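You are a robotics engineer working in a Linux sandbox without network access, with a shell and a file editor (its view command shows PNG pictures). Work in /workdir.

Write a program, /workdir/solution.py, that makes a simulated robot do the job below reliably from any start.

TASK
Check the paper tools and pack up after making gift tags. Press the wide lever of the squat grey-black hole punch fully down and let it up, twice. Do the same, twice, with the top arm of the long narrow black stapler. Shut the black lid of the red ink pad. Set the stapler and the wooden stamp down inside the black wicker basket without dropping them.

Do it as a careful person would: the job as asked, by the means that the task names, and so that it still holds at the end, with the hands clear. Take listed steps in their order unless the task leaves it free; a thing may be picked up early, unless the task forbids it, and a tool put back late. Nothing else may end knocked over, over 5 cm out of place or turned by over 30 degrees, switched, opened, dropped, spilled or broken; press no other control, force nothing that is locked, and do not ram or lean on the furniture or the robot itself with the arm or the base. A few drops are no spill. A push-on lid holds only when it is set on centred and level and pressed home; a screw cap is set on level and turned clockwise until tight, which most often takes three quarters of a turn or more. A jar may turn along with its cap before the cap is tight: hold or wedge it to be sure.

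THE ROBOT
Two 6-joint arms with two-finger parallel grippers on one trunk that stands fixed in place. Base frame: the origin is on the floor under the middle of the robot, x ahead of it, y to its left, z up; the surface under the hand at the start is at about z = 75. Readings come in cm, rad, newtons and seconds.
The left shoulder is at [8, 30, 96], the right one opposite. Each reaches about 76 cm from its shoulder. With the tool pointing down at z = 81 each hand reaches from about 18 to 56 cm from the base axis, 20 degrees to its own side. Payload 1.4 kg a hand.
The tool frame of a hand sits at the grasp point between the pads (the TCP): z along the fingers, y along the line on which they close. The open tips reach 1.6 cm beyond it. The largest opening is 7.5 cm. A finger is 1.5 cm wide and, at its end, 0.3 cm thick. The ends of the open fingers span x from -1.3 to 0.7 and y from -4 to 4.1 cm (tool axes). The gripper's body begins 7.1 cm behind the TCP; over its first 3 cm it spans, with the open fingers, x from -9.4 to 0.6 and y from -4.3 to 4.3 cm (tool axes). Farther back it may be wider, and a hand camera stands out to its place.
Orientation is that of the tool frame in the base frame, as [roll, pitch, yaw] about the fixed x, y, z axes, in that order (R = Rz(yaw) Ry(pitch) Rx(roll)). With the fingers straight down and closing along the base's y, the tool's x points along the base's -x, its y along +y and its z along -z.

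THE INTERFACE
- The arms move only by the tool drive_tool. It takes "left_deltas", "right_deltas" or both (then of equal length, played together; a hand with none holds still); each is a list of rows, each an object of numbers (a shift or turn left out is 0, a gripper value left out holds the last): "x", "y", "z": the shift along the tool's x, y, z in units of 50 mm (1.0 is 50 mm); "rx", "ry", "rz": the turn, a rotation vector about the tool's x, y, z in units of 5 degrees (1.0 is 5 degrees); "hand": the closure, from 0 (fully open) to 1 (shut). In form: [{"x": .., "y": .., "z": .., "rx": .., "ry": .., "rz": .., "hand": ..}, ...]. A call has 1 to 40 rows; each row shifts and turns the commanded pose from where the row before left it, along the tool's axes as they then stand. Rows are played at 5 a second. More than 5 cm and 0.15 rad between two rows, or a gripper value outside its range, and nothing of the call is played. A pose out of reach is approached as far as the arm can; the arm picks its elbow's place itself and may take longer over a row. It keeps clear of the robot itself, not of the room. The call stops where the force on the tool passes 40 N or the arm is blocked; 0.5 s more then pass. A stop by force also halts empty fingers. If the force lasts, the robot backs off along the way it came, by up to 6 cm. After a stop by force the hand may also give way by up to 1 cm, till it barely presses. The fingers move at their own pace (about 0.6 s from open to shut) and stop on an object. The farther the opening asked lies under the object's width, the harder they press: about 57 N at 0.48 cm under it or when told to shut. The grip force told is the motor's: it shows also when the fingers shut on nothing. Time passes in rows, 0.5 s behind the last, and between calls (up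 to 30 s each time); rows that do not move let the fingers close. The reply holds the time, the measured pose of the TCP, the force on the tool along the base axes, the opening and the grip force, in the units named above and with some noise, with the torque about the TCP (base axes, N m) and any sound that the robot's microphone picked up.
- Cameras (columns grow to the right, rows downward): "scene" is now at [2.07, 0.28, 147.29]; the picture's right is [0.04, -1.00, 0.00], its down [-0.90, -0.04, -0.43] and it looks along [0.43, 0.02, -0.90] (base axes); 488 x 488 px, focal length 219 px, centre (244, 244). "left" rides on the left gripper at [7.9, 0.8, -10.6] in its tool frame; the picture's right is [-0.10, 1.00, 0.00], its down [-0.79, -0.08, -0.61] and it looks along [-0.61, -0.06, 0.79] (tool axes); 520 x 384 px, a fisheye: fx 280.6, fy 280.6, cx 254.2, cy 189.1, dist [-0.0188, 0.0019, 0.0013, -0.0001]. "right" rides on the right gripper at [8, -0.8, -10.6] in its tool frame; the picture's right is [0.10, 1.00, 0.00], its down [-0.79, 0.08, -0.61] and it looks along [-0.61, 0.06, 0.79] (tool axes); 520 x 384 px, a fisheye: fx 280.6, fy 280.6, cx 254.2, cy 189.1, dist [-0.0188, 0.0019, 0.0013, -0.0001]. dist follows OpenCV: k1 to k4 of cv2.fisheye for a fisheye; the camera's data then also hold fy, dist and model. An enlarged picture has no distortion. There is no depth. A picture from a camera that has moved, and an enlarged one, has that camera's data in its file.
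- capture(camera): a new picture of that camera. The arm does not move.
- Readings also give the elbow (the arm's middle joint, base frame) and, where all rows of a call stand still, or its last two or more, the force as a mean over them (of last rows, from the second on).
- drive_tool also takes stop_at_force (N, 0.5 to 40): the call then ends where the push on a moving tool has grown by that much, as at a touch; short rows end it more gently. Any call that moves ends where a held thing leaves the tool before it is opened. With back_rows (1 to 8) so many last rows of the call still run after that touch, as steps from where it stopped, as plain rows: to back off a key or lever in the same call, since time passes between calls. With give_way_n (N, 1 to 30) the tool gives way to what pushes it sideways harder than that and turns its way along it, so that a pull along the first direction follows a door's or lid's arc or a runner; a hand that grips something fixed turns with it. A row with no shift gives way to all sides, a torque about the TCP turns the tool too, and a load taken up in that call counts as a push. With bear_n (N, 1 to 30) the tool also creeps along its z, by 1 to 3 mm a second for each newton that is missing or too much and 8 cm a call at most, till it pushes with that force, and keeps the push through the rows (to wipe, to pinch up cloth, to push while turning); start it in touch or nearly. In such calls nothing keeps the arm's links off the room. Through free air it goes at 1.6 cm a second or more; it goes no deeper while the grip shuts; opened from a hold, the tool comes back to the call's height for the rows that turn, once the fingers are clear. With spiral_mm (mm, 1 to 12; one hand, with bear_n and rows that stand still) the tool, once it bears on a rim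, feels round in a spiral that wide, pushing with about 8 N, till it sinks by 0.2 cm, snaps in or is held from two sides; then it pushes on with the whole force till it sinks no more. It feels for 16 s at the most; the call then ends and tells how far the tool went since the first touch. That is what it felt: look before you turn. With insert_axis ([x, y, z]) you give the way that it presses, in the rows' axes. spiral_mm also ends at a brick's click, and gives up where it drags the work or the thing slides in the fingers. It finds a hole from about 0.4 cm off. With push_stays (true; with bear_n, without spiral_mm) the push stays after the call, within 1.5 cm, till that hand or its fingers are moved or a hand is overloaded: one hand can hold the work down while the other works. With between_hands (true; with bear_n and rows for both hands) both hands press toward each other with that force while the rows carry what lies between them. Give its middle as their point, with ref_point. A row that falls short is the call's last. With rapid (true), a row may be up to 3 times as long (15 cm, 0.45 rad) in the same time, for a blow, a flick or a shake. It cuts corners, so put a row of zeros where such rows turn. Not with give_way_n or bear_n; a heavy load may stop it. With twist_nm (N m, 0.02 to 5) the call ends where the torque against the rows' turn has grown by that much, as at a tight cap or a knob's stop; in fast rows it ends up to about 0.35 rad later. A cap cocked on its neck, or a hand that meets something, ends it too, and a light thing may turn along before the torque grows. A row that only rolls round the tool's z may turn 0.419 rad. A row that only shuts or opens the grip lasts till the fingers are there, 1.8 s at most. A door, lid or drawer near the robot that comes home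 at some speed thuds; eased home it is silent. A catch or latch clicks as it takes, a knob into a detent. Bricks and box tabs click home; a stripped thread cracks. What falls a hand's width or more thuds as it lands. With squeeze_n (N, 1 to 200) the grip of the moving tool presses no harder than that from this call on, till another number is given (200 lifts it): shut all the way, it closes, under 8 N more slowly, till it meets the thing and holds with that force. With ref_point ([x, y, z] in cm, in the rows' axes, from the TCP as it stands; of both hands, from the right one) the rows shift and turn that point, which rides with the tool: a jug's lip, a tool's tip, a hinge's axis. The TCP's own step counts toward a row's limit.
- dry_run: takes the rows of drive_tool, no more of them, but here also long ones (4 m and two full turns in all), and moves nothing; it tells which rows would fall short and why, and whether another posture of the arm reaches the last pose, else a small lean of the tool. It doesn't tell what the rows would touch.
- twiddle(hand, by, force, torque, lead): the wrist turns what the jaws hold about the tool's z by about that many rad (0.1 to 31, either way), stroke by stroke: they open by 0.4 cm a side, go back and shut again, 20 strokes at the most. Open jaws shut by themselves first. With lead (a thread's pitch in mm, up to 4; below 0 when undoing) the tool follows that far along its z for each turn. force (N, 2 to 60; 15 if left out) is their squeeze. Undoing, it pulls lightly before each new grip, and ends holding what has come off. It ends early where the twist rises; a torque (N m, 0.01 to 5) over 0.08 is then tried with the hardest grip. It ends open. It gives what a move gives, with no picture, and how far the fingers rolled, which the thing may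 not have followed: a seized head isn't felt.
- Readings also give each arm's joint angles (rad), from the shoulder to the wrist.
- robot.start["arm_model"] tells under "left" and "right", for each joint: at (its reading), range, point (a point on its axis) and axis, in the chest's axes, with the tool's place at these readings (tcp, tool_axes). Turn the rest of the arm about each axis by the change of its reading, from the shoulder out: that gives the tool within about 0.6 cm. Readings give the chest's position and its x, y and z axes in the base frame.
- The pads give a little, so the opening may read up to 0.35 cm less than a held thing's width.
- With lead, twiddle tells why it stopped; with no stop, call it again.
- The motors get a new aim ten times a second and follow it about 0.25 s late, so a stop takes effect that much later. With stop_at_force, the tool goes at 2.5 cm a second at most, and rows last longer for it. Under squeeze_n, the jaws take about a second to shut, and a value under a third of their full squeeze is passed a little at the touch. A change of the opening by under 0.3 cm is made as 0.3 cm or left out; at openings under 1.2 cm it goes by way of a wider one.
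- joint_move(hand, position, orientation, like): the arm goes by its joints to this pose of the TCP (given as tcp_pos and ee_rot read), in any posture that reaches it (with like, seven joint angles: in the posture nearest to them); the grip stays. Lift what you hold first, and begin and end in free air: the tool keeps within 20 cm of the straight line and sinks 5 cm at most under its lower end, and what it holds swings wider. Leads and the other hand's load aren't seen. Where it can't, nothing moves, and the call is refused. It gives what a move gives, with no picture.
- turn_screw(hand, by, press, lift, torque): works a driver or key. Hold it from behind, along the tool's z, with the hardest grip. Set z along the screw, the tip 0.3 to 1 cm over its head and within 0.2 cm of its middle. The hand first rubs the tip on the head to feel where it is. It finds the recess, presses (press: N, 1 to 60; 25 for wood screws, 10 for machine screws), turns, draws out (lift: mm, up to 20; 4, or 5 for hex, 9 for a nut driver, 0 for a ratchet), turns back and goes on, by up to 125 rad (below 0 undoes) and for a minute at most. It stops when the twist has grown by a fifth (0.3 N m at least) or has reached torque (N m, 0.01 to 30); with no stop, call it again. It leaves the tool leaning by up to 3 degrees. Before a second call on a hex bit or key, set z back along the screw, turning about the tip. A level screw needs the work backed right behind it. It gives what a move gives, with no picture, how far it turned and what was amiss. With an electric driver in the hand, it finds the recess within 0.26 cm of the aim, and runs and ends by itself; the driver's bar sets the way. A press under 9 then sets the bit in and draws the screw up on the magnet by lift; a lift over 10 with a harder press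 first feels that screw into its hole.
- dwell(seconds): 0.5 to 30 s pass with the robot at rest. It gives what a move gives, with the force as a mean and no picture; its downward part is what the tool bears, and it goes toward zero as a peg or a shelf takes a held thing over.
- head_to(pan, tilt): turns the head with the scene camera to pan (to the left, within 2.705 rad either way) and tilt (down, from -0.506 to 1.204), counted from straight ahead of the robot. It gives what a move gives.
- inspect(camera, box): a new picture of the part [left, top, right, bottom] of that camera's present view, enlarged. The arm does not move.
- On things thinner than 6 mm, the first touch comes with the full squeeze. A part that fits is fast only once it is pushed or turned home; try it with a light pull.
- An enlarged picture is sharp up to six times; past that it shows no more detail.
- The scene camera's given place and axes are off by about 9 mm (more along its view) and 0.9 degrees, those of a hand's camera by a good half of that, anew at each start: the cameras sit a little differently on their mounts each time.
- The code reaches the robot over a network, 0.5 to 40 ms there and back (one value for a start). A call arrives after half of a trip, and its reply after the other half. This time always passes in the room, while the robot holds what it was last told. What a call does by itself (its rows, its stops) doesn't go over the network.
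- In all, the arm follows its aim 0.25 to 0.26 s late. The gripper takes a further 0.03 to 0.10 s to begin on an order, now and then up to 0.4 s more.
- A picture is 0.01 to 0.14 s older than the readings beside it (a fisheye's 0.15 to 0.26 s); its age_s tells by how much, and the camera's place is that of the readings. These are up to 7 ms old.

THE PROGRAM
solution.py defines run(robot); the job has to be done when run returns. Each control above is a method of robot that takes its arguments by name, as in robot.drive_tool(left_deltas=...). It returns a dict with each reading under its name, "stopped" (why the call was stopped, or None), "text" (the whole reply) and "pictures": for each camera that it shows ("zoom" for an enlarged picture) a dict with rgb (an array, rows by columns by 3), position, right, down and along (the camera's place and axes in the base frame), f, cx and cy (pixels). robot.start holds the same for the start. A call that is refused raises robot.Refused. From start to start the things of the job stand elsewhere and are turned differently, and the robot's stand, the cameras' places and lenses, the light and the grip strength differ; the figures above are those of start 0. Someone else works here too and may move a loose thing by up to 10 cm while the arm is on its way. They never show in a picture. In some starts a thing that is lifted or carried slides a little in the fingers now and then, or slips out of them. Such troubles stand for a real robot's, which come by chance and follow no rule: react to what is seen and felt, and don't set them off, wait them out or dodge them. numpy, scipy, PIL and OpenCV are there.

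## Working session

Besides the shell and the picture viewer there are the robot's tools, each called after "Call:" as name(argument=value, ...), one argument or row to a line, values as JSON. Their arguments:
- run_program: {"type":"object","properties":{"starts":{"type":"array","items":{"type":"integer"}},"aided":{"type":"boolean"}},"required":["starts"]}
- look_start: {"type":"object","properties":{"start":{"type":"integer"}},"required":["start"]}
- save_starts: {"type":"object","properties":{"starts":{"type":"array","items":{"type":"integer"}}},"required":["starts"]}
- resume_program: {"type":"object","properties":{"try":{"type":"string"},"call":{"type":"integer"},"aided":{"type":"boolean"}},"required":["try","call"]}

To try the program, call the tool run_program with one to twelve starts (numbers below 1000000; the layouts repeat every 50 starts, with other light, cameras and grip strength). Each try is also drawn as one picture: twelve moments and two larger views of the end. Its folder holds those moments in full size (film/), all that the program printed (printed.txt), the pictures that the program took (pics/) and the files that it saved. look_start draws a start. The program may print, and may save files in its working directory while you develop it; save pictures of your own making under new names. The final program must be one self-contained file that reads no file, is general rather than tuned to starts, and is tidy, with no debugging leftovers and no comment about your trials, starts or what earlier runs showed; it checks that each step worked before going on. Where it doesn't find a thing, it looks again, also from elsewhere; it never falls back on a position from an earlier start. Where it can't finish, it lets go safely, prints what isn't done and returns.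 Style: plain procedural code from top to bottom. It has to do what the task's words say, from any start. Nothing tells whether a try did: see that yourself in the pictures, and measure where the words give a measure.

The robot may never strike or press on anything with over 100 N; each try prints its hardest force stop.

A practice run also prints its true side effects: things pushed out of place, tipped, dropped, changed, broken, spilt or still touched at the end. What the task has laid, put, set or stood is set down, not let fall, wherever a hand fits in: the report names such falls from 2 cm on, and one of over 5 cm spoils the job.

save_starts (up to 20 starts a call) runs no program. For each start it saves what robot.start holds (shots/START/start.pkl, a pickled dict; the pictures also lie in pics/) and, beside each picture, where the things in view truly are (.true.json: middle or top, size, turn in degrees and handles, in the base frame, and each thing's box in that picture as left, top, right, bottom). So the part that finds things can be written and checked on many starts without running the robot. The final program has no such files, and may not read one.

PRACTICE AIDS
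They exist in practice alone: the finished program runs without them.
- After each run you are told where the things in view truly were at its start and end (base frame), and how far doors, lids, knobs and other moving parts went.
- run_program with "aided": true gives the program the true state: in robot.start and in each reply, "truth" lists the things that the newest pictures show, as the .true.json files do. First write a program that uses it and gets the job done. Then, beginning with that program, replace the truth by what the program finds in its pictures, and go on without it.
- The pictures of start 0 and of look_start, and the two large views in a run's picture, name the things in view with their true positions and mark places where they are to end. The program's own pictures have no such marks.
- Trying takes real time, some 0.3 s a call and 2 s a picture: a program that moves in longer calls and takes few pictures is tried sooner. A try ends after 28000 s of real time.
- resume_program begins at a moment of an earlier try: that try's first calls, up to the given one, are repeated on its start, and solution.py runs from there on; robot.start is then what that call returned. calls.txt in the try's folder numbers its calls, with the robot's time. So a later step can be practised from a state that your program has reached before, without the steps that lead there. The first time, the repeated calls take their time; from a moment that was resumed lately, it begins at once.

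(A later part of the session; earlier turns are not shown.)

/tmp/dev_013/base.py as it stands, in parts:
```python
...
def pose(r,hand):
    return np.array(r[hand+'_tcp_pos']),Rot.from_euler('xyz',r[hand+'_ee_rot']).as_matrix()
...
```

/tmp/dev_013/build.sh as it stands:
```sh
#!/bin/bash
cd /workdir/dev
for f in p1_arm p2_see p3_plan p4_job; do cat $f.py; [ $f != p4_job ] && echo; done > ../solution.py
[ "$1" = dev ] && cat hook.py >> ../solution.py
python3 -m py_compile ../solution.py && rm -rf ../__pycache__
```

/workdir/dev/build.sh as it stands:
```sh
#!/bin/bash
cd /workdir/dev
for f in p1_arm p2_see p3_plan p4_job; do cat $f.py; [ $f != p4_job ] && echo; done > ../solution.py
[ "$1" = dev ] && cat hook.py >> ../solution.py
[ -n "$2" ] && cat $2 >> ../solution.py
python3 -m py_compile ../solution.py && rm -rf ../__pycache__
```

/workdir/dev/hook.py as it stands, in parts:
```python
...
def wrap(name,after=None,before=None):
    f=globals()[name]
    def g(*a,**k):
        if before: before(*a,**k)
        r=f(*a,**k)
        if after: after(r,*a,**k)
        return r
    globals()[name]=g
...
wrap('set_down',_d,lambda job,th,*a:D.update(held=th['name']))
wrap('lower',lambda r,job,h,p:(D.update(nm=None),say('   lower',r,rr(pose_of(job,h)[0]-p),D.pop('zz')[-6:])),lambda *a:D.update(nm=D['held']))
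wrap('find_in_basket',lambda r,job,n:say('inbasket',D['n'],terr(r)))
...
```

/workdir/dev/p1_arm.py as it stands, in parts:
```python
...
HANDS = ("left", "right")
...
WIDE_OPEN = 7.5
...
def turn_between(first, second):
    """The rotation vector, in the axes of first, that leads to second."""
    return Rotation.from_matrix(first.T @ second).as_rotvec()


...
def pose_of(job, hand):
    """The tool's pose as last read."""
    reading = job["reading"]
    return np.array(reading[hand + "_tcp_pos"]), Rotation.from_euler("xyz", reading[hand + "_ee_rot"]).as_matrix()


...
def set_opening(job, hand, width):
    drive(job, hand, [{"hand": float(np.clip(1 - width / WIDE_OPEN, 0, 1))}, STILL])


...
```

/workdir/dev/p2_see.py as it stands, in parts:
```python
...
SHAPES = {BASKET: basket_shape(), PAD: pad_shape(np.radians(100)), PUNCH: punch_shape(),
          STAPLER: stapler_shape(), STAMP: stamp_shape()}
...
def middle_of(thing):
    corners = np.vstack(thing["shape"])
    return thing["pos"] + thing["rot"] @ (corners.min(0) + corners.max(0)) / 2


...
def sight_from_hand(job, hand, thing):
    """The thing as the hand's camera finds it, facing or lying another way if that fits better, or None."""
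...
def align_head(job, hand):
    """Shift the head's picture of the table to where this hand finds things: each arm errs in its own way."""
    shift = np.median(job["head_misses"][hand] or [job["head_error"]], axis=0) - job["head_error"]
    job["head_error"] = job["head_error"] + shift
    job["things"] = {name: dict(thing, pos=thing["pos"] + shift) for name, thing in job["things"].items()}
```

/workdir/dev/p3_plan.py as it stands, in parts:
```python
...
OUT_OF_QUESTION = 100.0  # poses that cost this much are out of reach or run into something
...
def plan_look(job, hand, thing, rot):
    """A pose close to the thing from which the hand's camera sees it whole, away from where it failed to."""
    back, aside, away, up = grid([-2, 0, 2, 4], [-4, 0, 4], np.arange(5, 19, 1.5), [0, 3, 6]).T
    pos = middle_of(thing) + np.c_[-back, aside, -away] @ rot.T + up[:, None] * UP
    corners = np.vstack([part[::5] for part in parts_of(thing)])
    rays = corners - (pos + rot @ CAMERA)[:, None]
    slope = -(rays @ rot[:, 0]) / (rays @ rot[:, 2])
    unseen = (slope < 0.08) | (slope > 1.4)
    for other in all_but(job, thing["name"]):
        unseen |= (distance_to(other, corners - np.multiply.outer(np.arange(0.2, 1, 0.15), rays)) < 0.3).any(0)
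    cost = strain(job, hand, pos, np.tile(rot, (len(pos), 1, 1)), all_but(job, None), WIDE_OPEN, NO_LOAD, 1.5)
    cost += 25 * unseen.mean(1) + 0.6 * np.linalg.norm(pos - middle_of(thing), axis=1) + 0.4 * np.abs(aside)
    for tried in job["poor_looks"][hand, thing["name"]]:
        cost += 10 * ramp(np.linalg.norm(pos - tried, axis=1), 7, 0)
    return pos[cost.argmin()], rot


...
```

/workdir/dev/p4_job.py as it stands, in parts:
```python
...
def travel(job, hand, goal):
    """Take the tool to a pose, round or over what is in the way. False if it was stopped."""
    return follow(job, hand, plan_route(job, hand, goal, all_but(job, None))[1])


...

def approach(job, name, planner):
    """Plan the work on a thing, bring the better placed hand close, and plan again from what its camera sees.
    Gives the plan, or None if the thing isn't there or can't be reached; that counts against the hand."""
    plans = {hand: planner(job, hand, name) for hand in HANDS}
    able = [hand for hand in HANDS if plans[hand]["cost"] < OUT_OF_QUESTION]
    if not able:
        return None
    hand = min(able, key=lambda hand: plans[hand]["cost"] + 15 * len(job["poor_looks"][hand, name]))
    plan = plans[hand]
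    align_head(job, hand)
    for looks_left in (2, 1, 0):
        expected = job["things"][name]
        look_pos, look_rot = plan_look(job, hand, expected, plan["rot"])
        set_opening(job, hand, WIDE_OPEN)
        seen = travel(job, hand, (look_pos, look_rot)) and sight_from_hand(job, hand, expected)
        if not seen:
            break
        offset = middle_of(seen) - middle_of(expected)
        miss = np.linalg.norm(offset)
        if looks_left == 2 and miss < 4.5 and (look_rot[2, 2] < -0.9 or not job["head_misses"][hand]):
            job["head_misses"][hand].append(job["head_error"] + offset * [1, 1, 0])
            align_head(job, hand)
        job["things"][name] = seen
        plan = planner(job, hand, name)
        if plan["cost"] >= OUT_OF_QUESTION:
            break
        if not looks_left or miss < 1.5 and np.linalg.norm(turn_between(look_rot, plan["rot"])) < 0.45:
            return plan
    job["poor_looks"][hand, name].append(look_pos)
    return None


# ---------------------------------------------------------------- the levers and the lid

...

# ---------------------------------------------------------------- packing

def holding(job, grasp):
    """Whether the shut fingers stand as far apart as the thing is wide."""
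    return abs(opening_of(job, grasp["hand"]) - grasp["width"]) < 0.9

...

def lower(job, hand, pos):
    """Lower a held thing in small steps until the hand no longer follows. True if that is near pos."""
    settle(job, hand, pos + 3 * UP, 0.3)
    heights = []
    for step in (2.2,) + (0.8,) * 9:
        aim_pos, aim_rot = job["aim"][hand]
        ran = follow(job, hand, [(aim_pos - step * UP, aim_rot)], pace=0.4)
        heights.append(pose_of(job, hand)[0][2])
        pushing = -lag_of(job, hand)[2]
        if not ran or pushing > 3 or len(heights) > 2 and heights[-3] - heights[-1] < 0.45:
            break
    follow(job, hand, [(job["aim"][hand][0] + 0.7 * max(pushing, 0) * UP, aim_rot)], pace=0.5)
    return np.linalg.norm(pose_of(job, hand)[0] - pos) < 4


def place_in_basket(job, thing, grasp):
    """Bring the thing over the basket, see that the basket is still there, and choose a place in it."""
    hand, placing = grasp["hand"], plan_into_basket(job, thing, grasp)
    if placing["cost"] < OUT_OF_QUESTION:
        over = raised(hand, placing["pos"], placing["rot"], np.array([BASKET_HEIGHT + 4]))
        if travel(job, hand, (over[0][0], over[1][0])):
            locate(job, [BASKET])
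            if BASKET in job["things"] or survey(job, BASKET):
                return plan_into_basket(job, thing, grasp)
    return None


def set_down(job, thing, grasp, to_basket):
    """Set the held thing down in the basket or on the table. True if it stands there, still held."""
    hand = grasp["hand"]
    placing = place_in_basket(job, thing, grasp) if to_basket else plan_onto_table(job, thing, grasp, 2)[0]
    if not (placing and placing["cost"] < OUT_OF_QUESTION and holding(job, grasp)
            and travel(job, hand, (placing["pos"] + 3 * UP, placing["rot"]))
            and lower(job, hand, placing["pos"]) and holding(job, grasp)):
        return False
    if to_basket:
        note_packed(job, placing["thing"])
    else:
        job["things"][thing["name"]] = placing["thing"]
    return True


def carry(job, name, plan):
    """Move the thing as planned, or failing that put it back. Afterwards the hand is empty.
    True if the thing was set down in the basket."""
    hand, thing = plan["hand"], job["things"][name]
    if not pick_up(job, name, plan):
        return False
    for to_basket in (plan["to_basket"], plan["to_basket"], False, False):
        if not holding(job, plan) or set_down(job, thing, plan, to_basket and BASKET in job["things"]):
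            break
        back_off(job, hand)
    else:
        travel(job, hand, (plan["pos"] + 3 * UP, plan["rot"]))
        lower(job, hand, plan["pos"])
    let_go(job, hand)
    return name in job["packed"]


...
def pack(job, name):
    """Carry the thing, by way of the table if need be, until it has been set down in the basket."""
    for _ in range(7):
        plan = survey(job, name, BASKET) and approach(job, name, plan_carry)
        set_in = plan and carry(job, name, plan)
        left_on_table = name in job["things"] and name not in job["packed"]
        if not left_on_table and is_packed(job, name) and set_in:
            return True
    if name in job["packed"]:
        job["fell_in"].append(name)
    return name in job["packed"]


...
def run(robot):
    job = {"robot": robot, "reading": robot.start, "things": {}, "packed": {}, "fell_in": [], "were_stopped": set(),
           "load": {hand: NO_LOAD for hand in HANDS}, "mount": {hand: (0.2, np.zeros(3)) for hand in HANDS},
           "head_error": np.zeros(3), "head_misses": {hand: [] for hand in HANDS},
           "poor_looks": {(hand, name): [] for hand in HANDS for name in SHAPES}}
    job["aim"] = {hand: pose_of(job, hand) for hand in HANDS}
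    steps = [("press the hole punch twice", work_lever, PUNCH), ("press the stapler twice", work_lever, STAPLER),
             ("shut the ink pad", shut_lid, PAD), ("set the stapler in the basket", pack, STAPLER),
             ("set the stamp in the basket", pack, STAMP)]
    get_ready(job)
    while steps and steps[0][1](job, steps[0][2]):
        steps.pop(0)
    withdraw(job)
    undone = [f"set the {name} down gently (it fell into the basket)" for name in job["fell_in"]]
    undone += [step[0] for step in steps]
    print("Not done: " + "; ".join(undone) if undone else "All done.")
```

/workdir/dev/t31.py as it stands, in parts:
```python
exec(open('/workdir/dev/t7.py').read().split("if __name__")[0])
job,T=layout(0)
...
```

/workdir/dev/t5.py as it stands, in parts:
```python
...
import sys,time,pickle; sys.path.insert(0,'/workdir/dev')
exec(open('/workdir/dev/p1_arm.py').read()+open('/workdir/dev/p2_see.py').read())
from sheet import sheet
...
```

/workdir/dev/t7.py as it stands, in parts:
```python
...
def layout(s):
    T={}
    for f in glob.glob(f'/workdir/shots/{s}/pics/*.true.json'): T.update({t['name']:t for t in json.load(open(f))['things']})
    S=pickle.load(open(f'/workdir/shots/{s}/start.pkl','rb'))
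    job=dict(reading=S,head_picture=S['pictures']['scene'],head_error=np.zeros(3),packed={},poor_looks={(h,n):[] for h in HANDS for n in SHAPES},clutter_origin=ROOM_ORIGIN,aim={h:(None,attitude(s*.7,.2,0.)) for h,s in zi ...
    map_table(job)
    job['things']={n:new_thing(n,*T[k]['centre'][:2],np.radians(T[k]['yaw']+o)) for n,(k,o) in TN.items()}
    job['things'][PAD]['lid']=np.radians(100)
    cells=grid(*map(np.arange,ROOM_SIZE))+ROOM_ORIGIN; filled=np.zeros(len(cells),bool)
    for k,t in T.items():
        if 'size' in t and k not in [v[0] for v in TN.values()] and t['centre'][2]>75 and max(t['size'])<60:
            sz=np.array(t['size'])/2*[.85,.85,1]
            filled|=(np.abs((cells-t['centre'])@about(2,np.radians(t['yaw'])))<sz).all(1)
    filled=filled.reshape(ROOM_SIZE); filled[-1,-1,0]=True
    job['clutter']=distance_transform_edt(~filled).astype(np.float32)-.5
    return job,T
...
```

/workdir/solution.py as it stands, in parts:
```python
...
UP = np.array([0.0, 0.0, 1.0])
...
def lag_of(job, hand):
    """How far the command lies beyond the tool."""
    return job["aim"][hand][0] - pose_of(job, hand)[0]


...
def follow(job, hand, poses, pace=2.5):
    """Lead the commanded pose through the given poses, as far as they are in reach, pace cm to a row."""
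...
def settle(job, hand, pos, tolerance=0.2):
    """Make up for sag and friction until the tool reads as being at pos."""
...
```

```bash
cd /workdir; python3 - <<'E'
def sub(f,a,b):
    s=open(f).read(); assert s.count(a)==1,(f,a,s.count(a)); open(f,'w').write(s.replace(a,b))
sub('dev/p3_plan.py','job["poor_looks"][hand, thing["name"]]','job["poor_looks"][hand]')
s=open('dev/p4_job.py').read()
a=s.index('def approach('); b=s.index('# ---------------------------------------------------------------- the levers')
s=s[:a]+'''def approach(job, name, planner):
    """Plan the work on a thing, bring the better placed hand close, and plan again from what its camera sees.
    Gives the plan, or None if the thing isn't there or can't be reached. A hand that keeps failing gives way."""
    plans = {hand: planner(job, hand, name) for hand in HANDS}
    able = [hand for hand in HANDS if plans[hand]["cost"] < OUT_OF_QUESTION]
    if not able:
        return None
    hand = min(able, key=lambda hand: plans[hand]["cost"] + 15 * len(job["poor_looks"][hand][1:]))
    plan = plans[hand]
    align_head(job, hand)
    for looks_left in (2, 1, 0):
        expected = job["things"][name]
        look_pos, look_rot = plan_look(job, hand, expected, plan["rot"])
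        set_opening(job, hand, WIDE_OPEN)
        seen = travel(job, hand, (look_pos, look_rot)) and sight_from_hand(job, hand, expected)
        if not seen:
            break
        if looks_left == 2:
            learn_offset(job, hand, expected, seen)
        job["things"][name] = seen
        plan = planner(job, hand, name)
        if plan["cost"] >= OUT_OF_QUESTION:
            break
        miss = np.linalg.norm(middle_of(seen) - middle_of(expected))
        if not looks_left or miss < 1.5 and np.linalg.norm(turn_between(look_rot, plan["rot"])) < 0.45:
            job["poor_looks"] = {hand: [] for hand in HANDS}
            return plan
    job["poor_looks"][hand].append(look_pos)
    return None


'''+s[b:]
open('dev/p4_job.py','w').write(s)
sub('dev/p4_job.py','''           "poor_looks": {(hand, name): [] for hand in HANDS for name in SHAPES}}''','''           "poor_looks": {hand: [] for hand in HANDS}}''')
sub('dev/p4_job.py','for _ in range(7):','for _ in range(8):')
sub('dev/p2_see.py','''    job["things"] = {name: dict(thing, pos=thing["pos"] + shift) for name, thing in job["things"].items()}
''','''    job["things"] = {name: dict(thing, pos=thing["pos"] + shift) for name, thing in job["things"].items()}


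def learn_offset(job, hand, expected, seen):
    """A thing seen a little off its place, but not turned, shows the arm's error rather than a move.
    Looks from straight above tell it best."""
    miss = middle_of(seen) - middle_of(expected)
    unmoved = np.linalg.norm(miss) < 4.5 and abs(seen["rot"][:, 0] @ expected["rot"][:, 0]) > np.cos(0.17)
    if unmoved and (pose_of(job, hand)[1][2, 2] < -0.9 or not job["head_misses"][hand]):
        job["head_misses"][hand].append(job["head_error"] + miss * [1, 1, 0])
        align_head(job, hand)
''')
sub('dev/t7.py',"poor_looks={(h,n):[] for h in HANDS for n in SHAPES}","poor_looks={h:[] for h in HANDS}")
E
dev/build.sh dev; awk 'length>120' dev/p*.py
for s in 39 16 3 18 89 37 31; do echo "== $s"; grep -E 'sight|STOP|MOVED|ROUTE|REACH|False|None$' runs/031_start$s/log.txt | grep -v -E 'lid|press|down|plan' | sed -E 's/mount.*//; s/^[0-9]+ //; s/sight [0-9]+ //; s/True //' | cut -c1-100 | tr '\n' '|'; echo; done
```

```text
== 39
right punch[0.4,0.6]-2 exp [-0.5,-2.1]0 z 0.5 0.83 |right punch[0.1,0.7]-2 exp [0.4,0.6]-2 z 0.6 0.78 |right apler[0.1,1]-0 exp [0.5,0.8]-0 z 0.7 0.97 |right k pad[-0.1,0.4]-2 exp [0.1,0.7]-0 z 1.1 0.84 |left apler[0.4,-1.4]2 exp [0.3,0.9]-0 z 1.8 0.86 |left apler[0.2,-1.6]1 exp [0.4,-1.4]2 z 2.0 0.83 |  MOVED boo basket [50.5,27.6,84.6] -80.0 -> [50.8,27.4,84.6] -80.0 tilt 0 call 136|right stamp[-0.7,0.4]-7 exp [0.3,0.9]2 z 1.0 0.88 |right stamp[-0.7,0.9]-3 exp [-0.7,0.4]-7 z 1.1 0.93 |left stamp[0.1,-1.7]2 exp [0.5,-1.4]-1 z 1.4 0.77 |left stamp[0.3,-1.5]1 exp [0.1,-1.7]2 z 1.6 0.81 |
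== 16
right punch[-0.3,0]1 exp [0,0.3]-0 z 0.3 0.95 |right apler[-0.2,-0.1]1 exp [-0.1,0.2]-1 z 0.6 0.94 |right k pad[-0.2,0.3]0 exp [-0.3,-0.1]-0 z -0.3 0.89 |left apler[-0,-2]-0 exp [-0.1,0.1]-1 z 1.4 0.84 |left apler[-0.3,-2.1]-0 exp [-0,-2]-0 z 1.6 0.89 |right stamp[-0.1,-0]4 exp [-0.1,-0.1]-2 z -0.1 0.83 |  MOVED boo stamp [43.6,-4.7,78.6] -75.0 -> [43.3,-5.1,78.6] -77.0 tilt 0 call 167|left stamp[0.2,-1.9]-1 exp [0.2,-1.9]2 z 1.1 0.81 |
== 3
right punch[-0.1,0.1]1 exp [-0.1,0.9]-0 z 0.3 0.9 |right apler[-0.1,0.1]1 exp [0.1,0.2]0 z 0.4 0.98 |right k pad[-0.1,0.3]-0 exp [-0.1,0.1]-0 z 0.1 0.87 |left apler[-0.7,-2.1]0 exp [-0,0.2]0 z 1.8 0.7 |left apler[-0.7,-2]1 exp [-0.7,-2.1]0 z 2.0 0.83 |  MOVED boo basket [54,23.3,84.6] 165.0 -> [54.2,23.2,84.6] 165.0 tilt 0 call 128|  MOVED boo basket [54.2,23.2,84.6] 165.0 -> [54.6,23,84.6] 165.0 tilt 0 call 129|right stamp[-0,0.2]3 exp [0.2,0.2]8 z 0.4 0.87 |left stamp[-0.3,-1.8]1 exp [-0.6,-2.1]-7 z 0.9 0.94 |
== 18
right punch[-0,0.8]4 exp [1.2,-0.5]-0 z 0.7 0.84 |right punch[0,1]4 exp [-0,0.8]4 z 0.8 0.87 |  STOP 53 stopped in row 4 (right hand): the arm was blocked (hand on something outside); the comman|left apler[-0.1,1.4]1 exp [0.1,0.9]0 z 0.6 0.97 |right k pad[-0.1,0.4]4 exp [0.2,0.8]-0 z 1.1 0.92 |left apler[0.1,1.9]-0 exp [-0.1,1.4]0 z 0.2 0.94 |  MOVED boo basket [57.9,30.5,84.6] -179.0 -> [58.2,30.5,84.6] -179.0 tilt 0 call 136|left stamp[0.2,1.6]2 exp [0.4,1.6]7 z -1.5 0.87 |left stamp[0.7,1.4]-0 exp [0.2,1.6]2 z -2.1 0.81 |
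== 89
right punch[0,0.5]-2 exp [-0.2,1.1]0 z 0.5 0.73 |right apler[-0.1,0.8]-1 exp [0.1,0.6]0 z 0.8 0.96 |right k pad[-0.4,0.4]-3 exp [-0.2,0.7]1 z 1.2 0.84 |left apler[0.1,-1.6]1 exp [-0,0.7]0 z 1.7 0.85 |left apler[0,-1.7]2 exp [0.1,-1.6]1 z 1.7 0.86 |  MOVED boo basket [50.5,27.6,84.6] -80.0 -> [50.8,27.5,84.6] -80.0 tilt 0 call 133|right stamp[-1.2,0.5]-10 exp [-0.1,1]3 z 0.6 0.88 |left stamp[0.2,-1.6]2 exp [0.3,-1.7]0 z 1.3 0.91 |
== 37
right punch[-0.4,-0.2]2 exp [0.2,-0.9]-0 z 0.3 0.92 |right apler[-0,-0.4]2 exp [-0.2,0]-0 z 0.2 0.97 |right k pad[-0.3,0]2 exp [-0.2,-0.6]-1 z -0.1 0.97 |left apler[-0.1,1.2]2 exp [-0.1,-0.2]-0 z 0.0 0.96 |  MOVED boo basket [55.1,20,84.6] 0.0 -> [55.5,19.9,84.6] 0.0 tilt 0 call 126|right stamp[0.2,0.1]1 exp [0.4,-0.4]-7 z -0.2 0.92 |left stamp[0.1,1.7]3 exp [0.2,1.2]-5 z 0.3 0.95 |
== 31
right punch[-0,-0.1]-0 exp [-0.2,0.6]1 z 0.3 0.93 |right apler[0.2,-0.3]-1 exp [-0.3,0.2]1 z 0.6 0.95 |right k pad[0.1,0]-1 exp [0.2,-0]1 z -0.0 0.93 |left apler[-0.7,-1.3]2 exp [-0,-0]1 z 0.4 0.97 |  MOVED boo basket [48,30.1,84.6] -89.0 -> [48.3,30.4,84.6] -89.0 tilt 0 call 122|left stamp[-0.8,-0.5]1 exp [-0.5,-1.1]-3 z 2.0 0.81 |left stamp[-0.8,-0.5]-0 exp [-0.8,-0.5]1 z 2.5 0.79 |
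```

```bash
cd /workdir; for d in runs/031_start{39,3,18,89,37,31,16} runs/025_start* runs/028_start*; do echo "== ${d##*/0}"; grep -E 'lower|NUDGE' $d/log.txt | sed -E 's/^[0-9]+ +//; s/N\//\//g' | cut -c1-150; done
```

```text
== 31_start39
NUDGE 135 left [0.1,-0.1,0] [51.1,22.8,80.1] [51.2,22.7,80] 48
NUDGE 136 left [0.3,-0.2,0] [51.2,22.7,80] [51.5,22.4,79.9] 48
lower True [0.4,-0.2,1.3] [0.6/5.1/4/0.6,1.3/5.0/4/0.6,2.0/4.9/9/0.6,0.7/5.0/2/0.6]
lower True [0.9,0.1,0.8] [-0.5/7.8/-0/1.8,0.5/6.6/2/0.6,0.6/5.9/3/0.0,1.4/5.9/4/0.0,2.1/5.8/6/0.0,0.7/5.9/-0/0.0]
lower True [0.7,0.1,1.1] [0.6/9.1/1/2.5,0.9/7.1/4/0.6,1.6/7.0/4/0.6,2.2/6.9/12/0.6,0.8/7.0/0/0.6]
== 31_start3
NUDGE 128 left [0.2,-0.1,0] [57.4,17.8,80.4] [57.8,17.7,80.2] 48
NUDGE 129 left [0.4,-0.2,0] [57.8,17.7,80.2] [58.3,17.6,80.2] 48
lower True [1.2,-0.2,1.6] [-1.2/6.0/-2/1.0,-1.0/6.7/-2/1.7,-0.1/5.4/3/0.6,0.6/5.2/5/0.6,1.3/5.2/6/0.6,0.5/5.3/1/0.6]
lower True [0.3,0.5,0.4] [0.6/7.4/0/1.8,0.7/6.8/0/1.1,0.7/6.0/1/0.3,1.2/5.6/3/0.0,1.9/5.6/6/0.0,0.6/5.6/1/0.0]
lower True [0.4,-0,1.3] [-0.7/7.9/-0/1.3,0.6/9.8/-0/3.3,0.2/7.2/1/0.6,0.9/7.1/5/0.6,1.6/7.0/8/0.6,0.6/7.1/1/0.6]
== 31_start18
NUDGE 136 left [0.3,0,0] [53.3,32.2,79.8] [53.7,32.2,79.7] 48
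NUDGE 137 left [0.1,0.1,0] [53.7,32.2,79.7] [53.9,32.2,79.9] 48
lower True [0.9,-0.3,1] [1.2/5.9/4/0.5,1.7/5.6/5/0.5,2.0/5.1/6/0.6,2.6/4.8/9/0.6,3.2/4.7/12/0.6,1.2/4.9/4/0.6]
lower True [0.9,0.2,-1.3] [0.4/5.8/2/1.7,0.4/5.0/2/0.9,0.8/4.7/2/0.6,1.5/4.6/4/0.6,2.2/4.5/5/0.6,0.7/4.5/0/0.6]
== 31_start89
NUDGE 132 left [0.1,-0.1,0] [50.5,22.1,80.8] [50.6,22,80.7] 48
NUDGE 133 left [0.3,-0.1,0] [50.6,22,80.7] [51,21.9,80.6] 48
NUDGE 134 left [0.1,-0.1,0] [51,21.9,80.6] [51,21.8,80.8] 48
lower True [0.5,-0.4,1.2] [0.5/5.8/2/0.6,1.2/5.7/5/0.6,1.9/5.6/7/0.6,0.7/5.8/2/0.6]
lower True [0.7,0.3,0.7] [0.4/8.3/2/2.4,0.4/8.1/2/2.3,0.6/6.2/1/0.3,1.1/5.8/4/0.0,1.8/5.8/6/0.0,0.6/5.8/0/0.0]
lower True [0.1,0.1,1.2] [0.6/8.9/2/2.5,0.9/7.0/4/0.6,1.6/6.9/7/0.6,2.3/6.8/8/0.6,0.8/7.0/2/0.6]
== 31_start37
NUDGE 126 left [0.4,-0.1,0] [59.1,21,78.2] [59.5,20.9,78.1] 48
lower True [0.8,-0.2,-0.5] [-0.3/4.8/-0/2.1,-0.3/4.0/-1/1.3,-0.3/3.3/2/0.6,0.5/3.2/2/0.6,1.2/3.1/3/0.6,0.4/3.2/1/0.6]
lower True [0.8,0.6,-0.2] [0.3/7.1/3/2.1,0.3/6.3/2/1.3,0.2/5.4/1/0.4,0.5/5.0/3/0.0,1.4/5.0/5/0.0,0.4/5.0/-2/0.0]
lower True [0.1,-0,0.7] [0.4/9.2/0/2.9,0.5/7.0/1/0.8,1.1/6.8/4/0.6,1.8/6.8/8/0.6,0.6/6.8/1/0.6]
== 31_start31
NUDGE 122 left [0.3,0.3,0] [49,34.2,80.1] [49.2,34.4,79.9] 48
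lower True [0.2,-0,0.7] [-0.3/7.1/-1/2.4,0.0/5.2/-0/0.6,0.7/5.1/2/0.5,1.3/4.9/4/0.6,0.5/5.0/1/0.6]
lower True [1,-0.2,2.1] [0.5/8.8/1/1.6,1.6/7.7/4/0.6,2.4/7.7/8/0.6,3.1/7.7/7/0.6,1.1/7.8/-0/0.6]
== 31_start16
lower True [0.3,-0.3,0.2] [0.1/4.7/-1/0.7,0.6/4.4/1/0.5,1.1/4.1/2/0.6,1.6/3.8/5/0.6,2.3/3.8/8/0.6,0.8/3.9/3/0.6]
lower True [0.7,0.3,0.2] [0.2/8.1/1/2.4,0.3/6.0/1/0.4,0.7/5.6/3/0.0,1.4/5.5/5/0.0,2.0/5.3/6/0.0,0.7/5.4/2/0.0]
lower True [-0.3,0.1,0.9] [0.5/10.2/-1/4.1,-0.7/8.3/0/2.1,-0.1/6.8/2/0.6,0.7/6.7/4/0.6,1.4/6.6/6/0.6,0.5/6.7/1/0.6]
== 25_start51
NUDGE 130 left [0.1,0.1,0] [53.4,43.7,79.5] [53.7,43.8,79.3] 48
lower True [0.5,0.1,0.4] [-0.6/6.8/-3/2.9,-0.2/5.0/-1/1.1,0.1/4.5/2/0.6,0.7/4.3/2/0.6,1.4/4.2/7/0.6,0.5/4.3/2/0.6]
lower True [0.7,0.6,2.2] [0.6/8.6/2/1.0,0.5/8.4/1/0.8,1.8/7.5/5/0.0,2.5/7.4/6/0.0,3.3/7.3/6/0.0,1.2/7.6/-1/0.0]
lower True [0.4,0,0.4] [0.3/8.8/-0/3.1,0.6/7.0/1/1.2,0.7/6.3/2/0.6,1.5/6.3/6/0.6,2.1/6.1/8/0.6,0.7/6.2/0/0.6]
== 25_start56
NUDGE 120 left [0.2,0,0] [57.6,30.6,79.8] [57.9,30.6,79.6] 48
lower True [0.6,0,0.9] [-0.6/6.3/-3/2.0,-0.6/6.7/-2/2.3,-0.2/4.9/-0/0.6,0.5/4.8/2/0.6,1.1/4.6/4/0.6,0.4/4.7/2/0.6]
lower True [0.7,0.9,0.2] [0.4/6.7/1/1.3,0.3/5.9/2/0.5,0.6/5.4/3/0.0,1.4/5.3/4/0.0,2.2/5.3/6/0.0,0.7/5.4/-0/0.0]
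lower True [0.3,0.1,0.3] [0.6/9.2/1/3.4,0.5/7.0/1/1.2,0.7/6.4/3/0.6,1.5/6.3/6/0.6,2.2/6.2/9/0.6,0.8/6.3/2/0.6]
== 25_start64
lower True [0.3,0,0.3] [-0.8/6.2/-2/3.1,-0.4/4.4/-0/1.3,-0.3/3.7/1/0.6,0.4/3.6/4/0.6,1.2/3.6/6/0.6,0.4/3.6/4/0.6]
lower True [0.6,-0.1,0.7] [0.2/6.5/1/0.9,0.7/6.2/2/0.6,1.4/6.2/4/0.6,0.5/6.2/1/0.6]
== 25_start70
lower True [0.1,0.2,0.4] [-0.6/6.0/-3/2.3,-0.2/4.1/-2/0.5,0.0/3.6/0/0.0,0.8/3.6/4/0.0,1.5/3.5/6/0.0,0.5/3.6/2/0.0]
lower True [0,-0.2,0.9] [0.2/4.4/1/0.6,0.9/4.3/4/0.6,1.6/4.2/9/0.6,0.6/4.3/3/0.6]
lower True [1.5,0.5,2.4] [0.5/8.7/1/1.3,2.0/7.9/5/0.6,2.7/7.8/8/0.6,3.4/7.8/9/0.6,1.3/8.0/-1/0.6]
== 25_start72
lower True [0.1,-0,0.5] [-0.7/7.3/-2/2.7,-0.2/5.7/0/1.1,0.1/5.1/2/0.6,0.8/5.1/6/0.6,1.5/5.0/10/0.6,0.5/5.1/6/0.6]
lower True [0.6,0.5,0.8] [0.0/6.4/1/0.6,0.8/6.4/4/0.6,1.5/6.3/6/0.6,0.5/6.4/2/0.6]
== 25_start76
lower True [0.4,0.1,0.2] [-3.1/4.4/-1/0.7,-3.5/4.6/-3/1.0,-2.3/3.6/1/0.0,-1.7/3.4/2/0.0,-1.1/3.3/5/0.0,-1.1/3.3/5/0.0]
NUDGE 162 left [0.2,0,0] [64.4,27,79.7] [64.6,27,78.7] 48
NUDGE 164 left [0.3,0.1,0] [64.8,27,78.6] [65.2,27,78.5] 48
lower True [0.9,0.1,-0.1] [-4.1/4.0/-2/0.6,-4.0/4.7/-1/1.3,-2.8/3.7/1/0.6,-2.1/3.6/4/0.6,-1.4/3.5/6/0.6,-1.4/3.5/6/0.6]
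lower True [0.7,-0.6,0.4] [-2.8/7.2/-2/1.7,-1.7/6.1/1/0.6,-1.6/5.5/1/0.0,-0.8/5.4/4/0.0,-0.1/5.4/5/0.0,-0.1/5.3/6/0.0]
lower True [0.7,-0.1,0] [-2.7/8.4/-1/3.0,-2.0/6.8/1/1.4,-2.0/6.0/2/0.6,-1.3/6.0/1/0.6,-0.5/5.9/8/0.6,-0.5/6.0/6/0.6]
== 28_start51
NUDGE 154 left [0.1,0.1,0] [55.8,43.8,78.8] [56,43.8,78.6] 48
lower True [0.5,0.2,-0] [-0.8/6.6/-1/3.3,-0.5/4.7/0/1.3,-0.4/4.0/-1/0.6,0.3/3.8/1/0.6,0.9/3.6/4/0.6,0.3/3.7/2/0.6]
lower True [0.6,0.7,2.4] [-0.8/7.9/-2/0.2,-1.0/8.0/-3/0.2,0.8/7.5/3/0.0,1.6/7.5/3/0.0,2.3/7.5/6/0.0,0.8/7.6/-1/0.0]
lower True [0.1,-0,0.2] [0.3/8.7/0/3.3,0.5/6.7/1/1.3,0.6/6.0/1/0.6,1.4/6.0/5/0.6,2.1/5.9/7/0.6,0.7/6.0/1/0.6]
== 28_start53
NUDGE 126 left [0.2,-0.1,0] [59.4,22.1,81.6] [60,22,80.7] 48
NUDGE 127 left [0.3,0,0] [60,22,80.7] [60.3,21.9,80.5] 48
NUDGE 128 left [0.4,-0.1,0] [60.3,21.9,80.5] [60.8,21.8,80.5] 48
lower True [1.3,-0.3,1.9] [-1.3/6.0/-2/0.6,-1.1/6.6/-2/1.3,0.1/5.7/2/0.6,0.8/5.5/4/0.6,1.5/5.5/6/0.6,0.6/5.6/1/0.6]
lower True [0.9,0.8,0.5] [0.4/7.3/2/1.6,0.5/6.6/2/0.9,0.4/5.7/1/0.0,1.2/5.6/4/0.0,1.9/5.6/5/0.0,0.6/5.6/-0/0.0]
lower True [0,-0,0.9] [0.3/9.2/1/2.7,0.5/7.2/1/0.7,1.1/7.0/5/0.6,1.9/7.0/8/0.6,0.7/7.1/2/0.6]
```

```bash
cd /workdir; python3 - <<'E'
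def sub(f,a,b):
    s=open(f).read(); assert s.count(a)==1,(f,a,s.count(a)); open(f,'w').write(s.replace(a,b))
s=open('dev/p4_job.py').read()
a=s.index('def lower('); b=s.index('def place_in_basket(')
s=s[:a]+'''def lower(job, hand, pos, rot):
    """From above a pose, lower a held thing in small steps until the hand no longer follows.
    True if that is near the pose."""
    settle(job, hand, pos + HOVER * UP, 0.3)
    heights = []
    for step in (2.2,) + (0.8,) * 11:
        ran = follow(job, hand, [(job["aim"][hand][0] - step * UP, rot)], pace=0.4)
        heights.append(pose_of(job, hand)[0][2])
        pushing = -lag_of(job, hand)[2]
        if not ran or pushing > 3 or len(heights) > 2 and heights[-3] - heights[-1] < 0.45:
            break
    follow(job, hand, [(job["aim"][hand][0] + 0.7 * max(pushing, 0) * UP, rot)], pace=0.5)
    return np.linalg.norm(pose_of(job, hand)[0] - pos) < 4


'''+s[b:]
open('dev/p4_job.py','w').write(s)
sub('dev/p4_job.py','(placing["pos"] + 3 * UP, placing["rot"])','(placing["pos"] + HOVER * UP, placing["rot"])')
sub('dev/p4_job.py','lower(job, hand, placing["pos"])','lower(job, hand, placing["pos"], placing["rot"])')
sub('dev/p4_job.py','''(plan["pos"] + 3 * UP, plan["rot"]))
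        lower(job, hand, plan["pos"])''','''(plan["pos"] + HOVER * UP, plan["rot"]))
        lower(job, hand, plan["pos"], plan["rot"])''')
sub('dev/p4_job.py','''# ---------------------------------------------------------------- packing
''','''# ---------------------------------------------------------------- packing

HOVER = 4.5  # how far above its place a held thing stops before it is lowered by feel

''')
sub('dev/hook.py',"wrap('lower',lambda r,job,h,p:","wrap('lower',lambda r,job,h,p,R:")
sub('dev/hook.py',"D.pop('zz')[-6:]","D.pop('zz')[-8:]")
E
dev/build.sh dev; awk 'length>120' dev/p*.py; grep -n -A4 -B2 '^HOVER' solution.py
```

```text
1375-# ---------------------------------------------------------------- packing
1376-
1377:HOVER = 4.5  # how far above its place a held thing stops before it is lowered by feel
1378-
1379-
1380-def holding(job, grasp):
1381-    """Whether the shut fingers stand as far apart as the thing is wide."""
```

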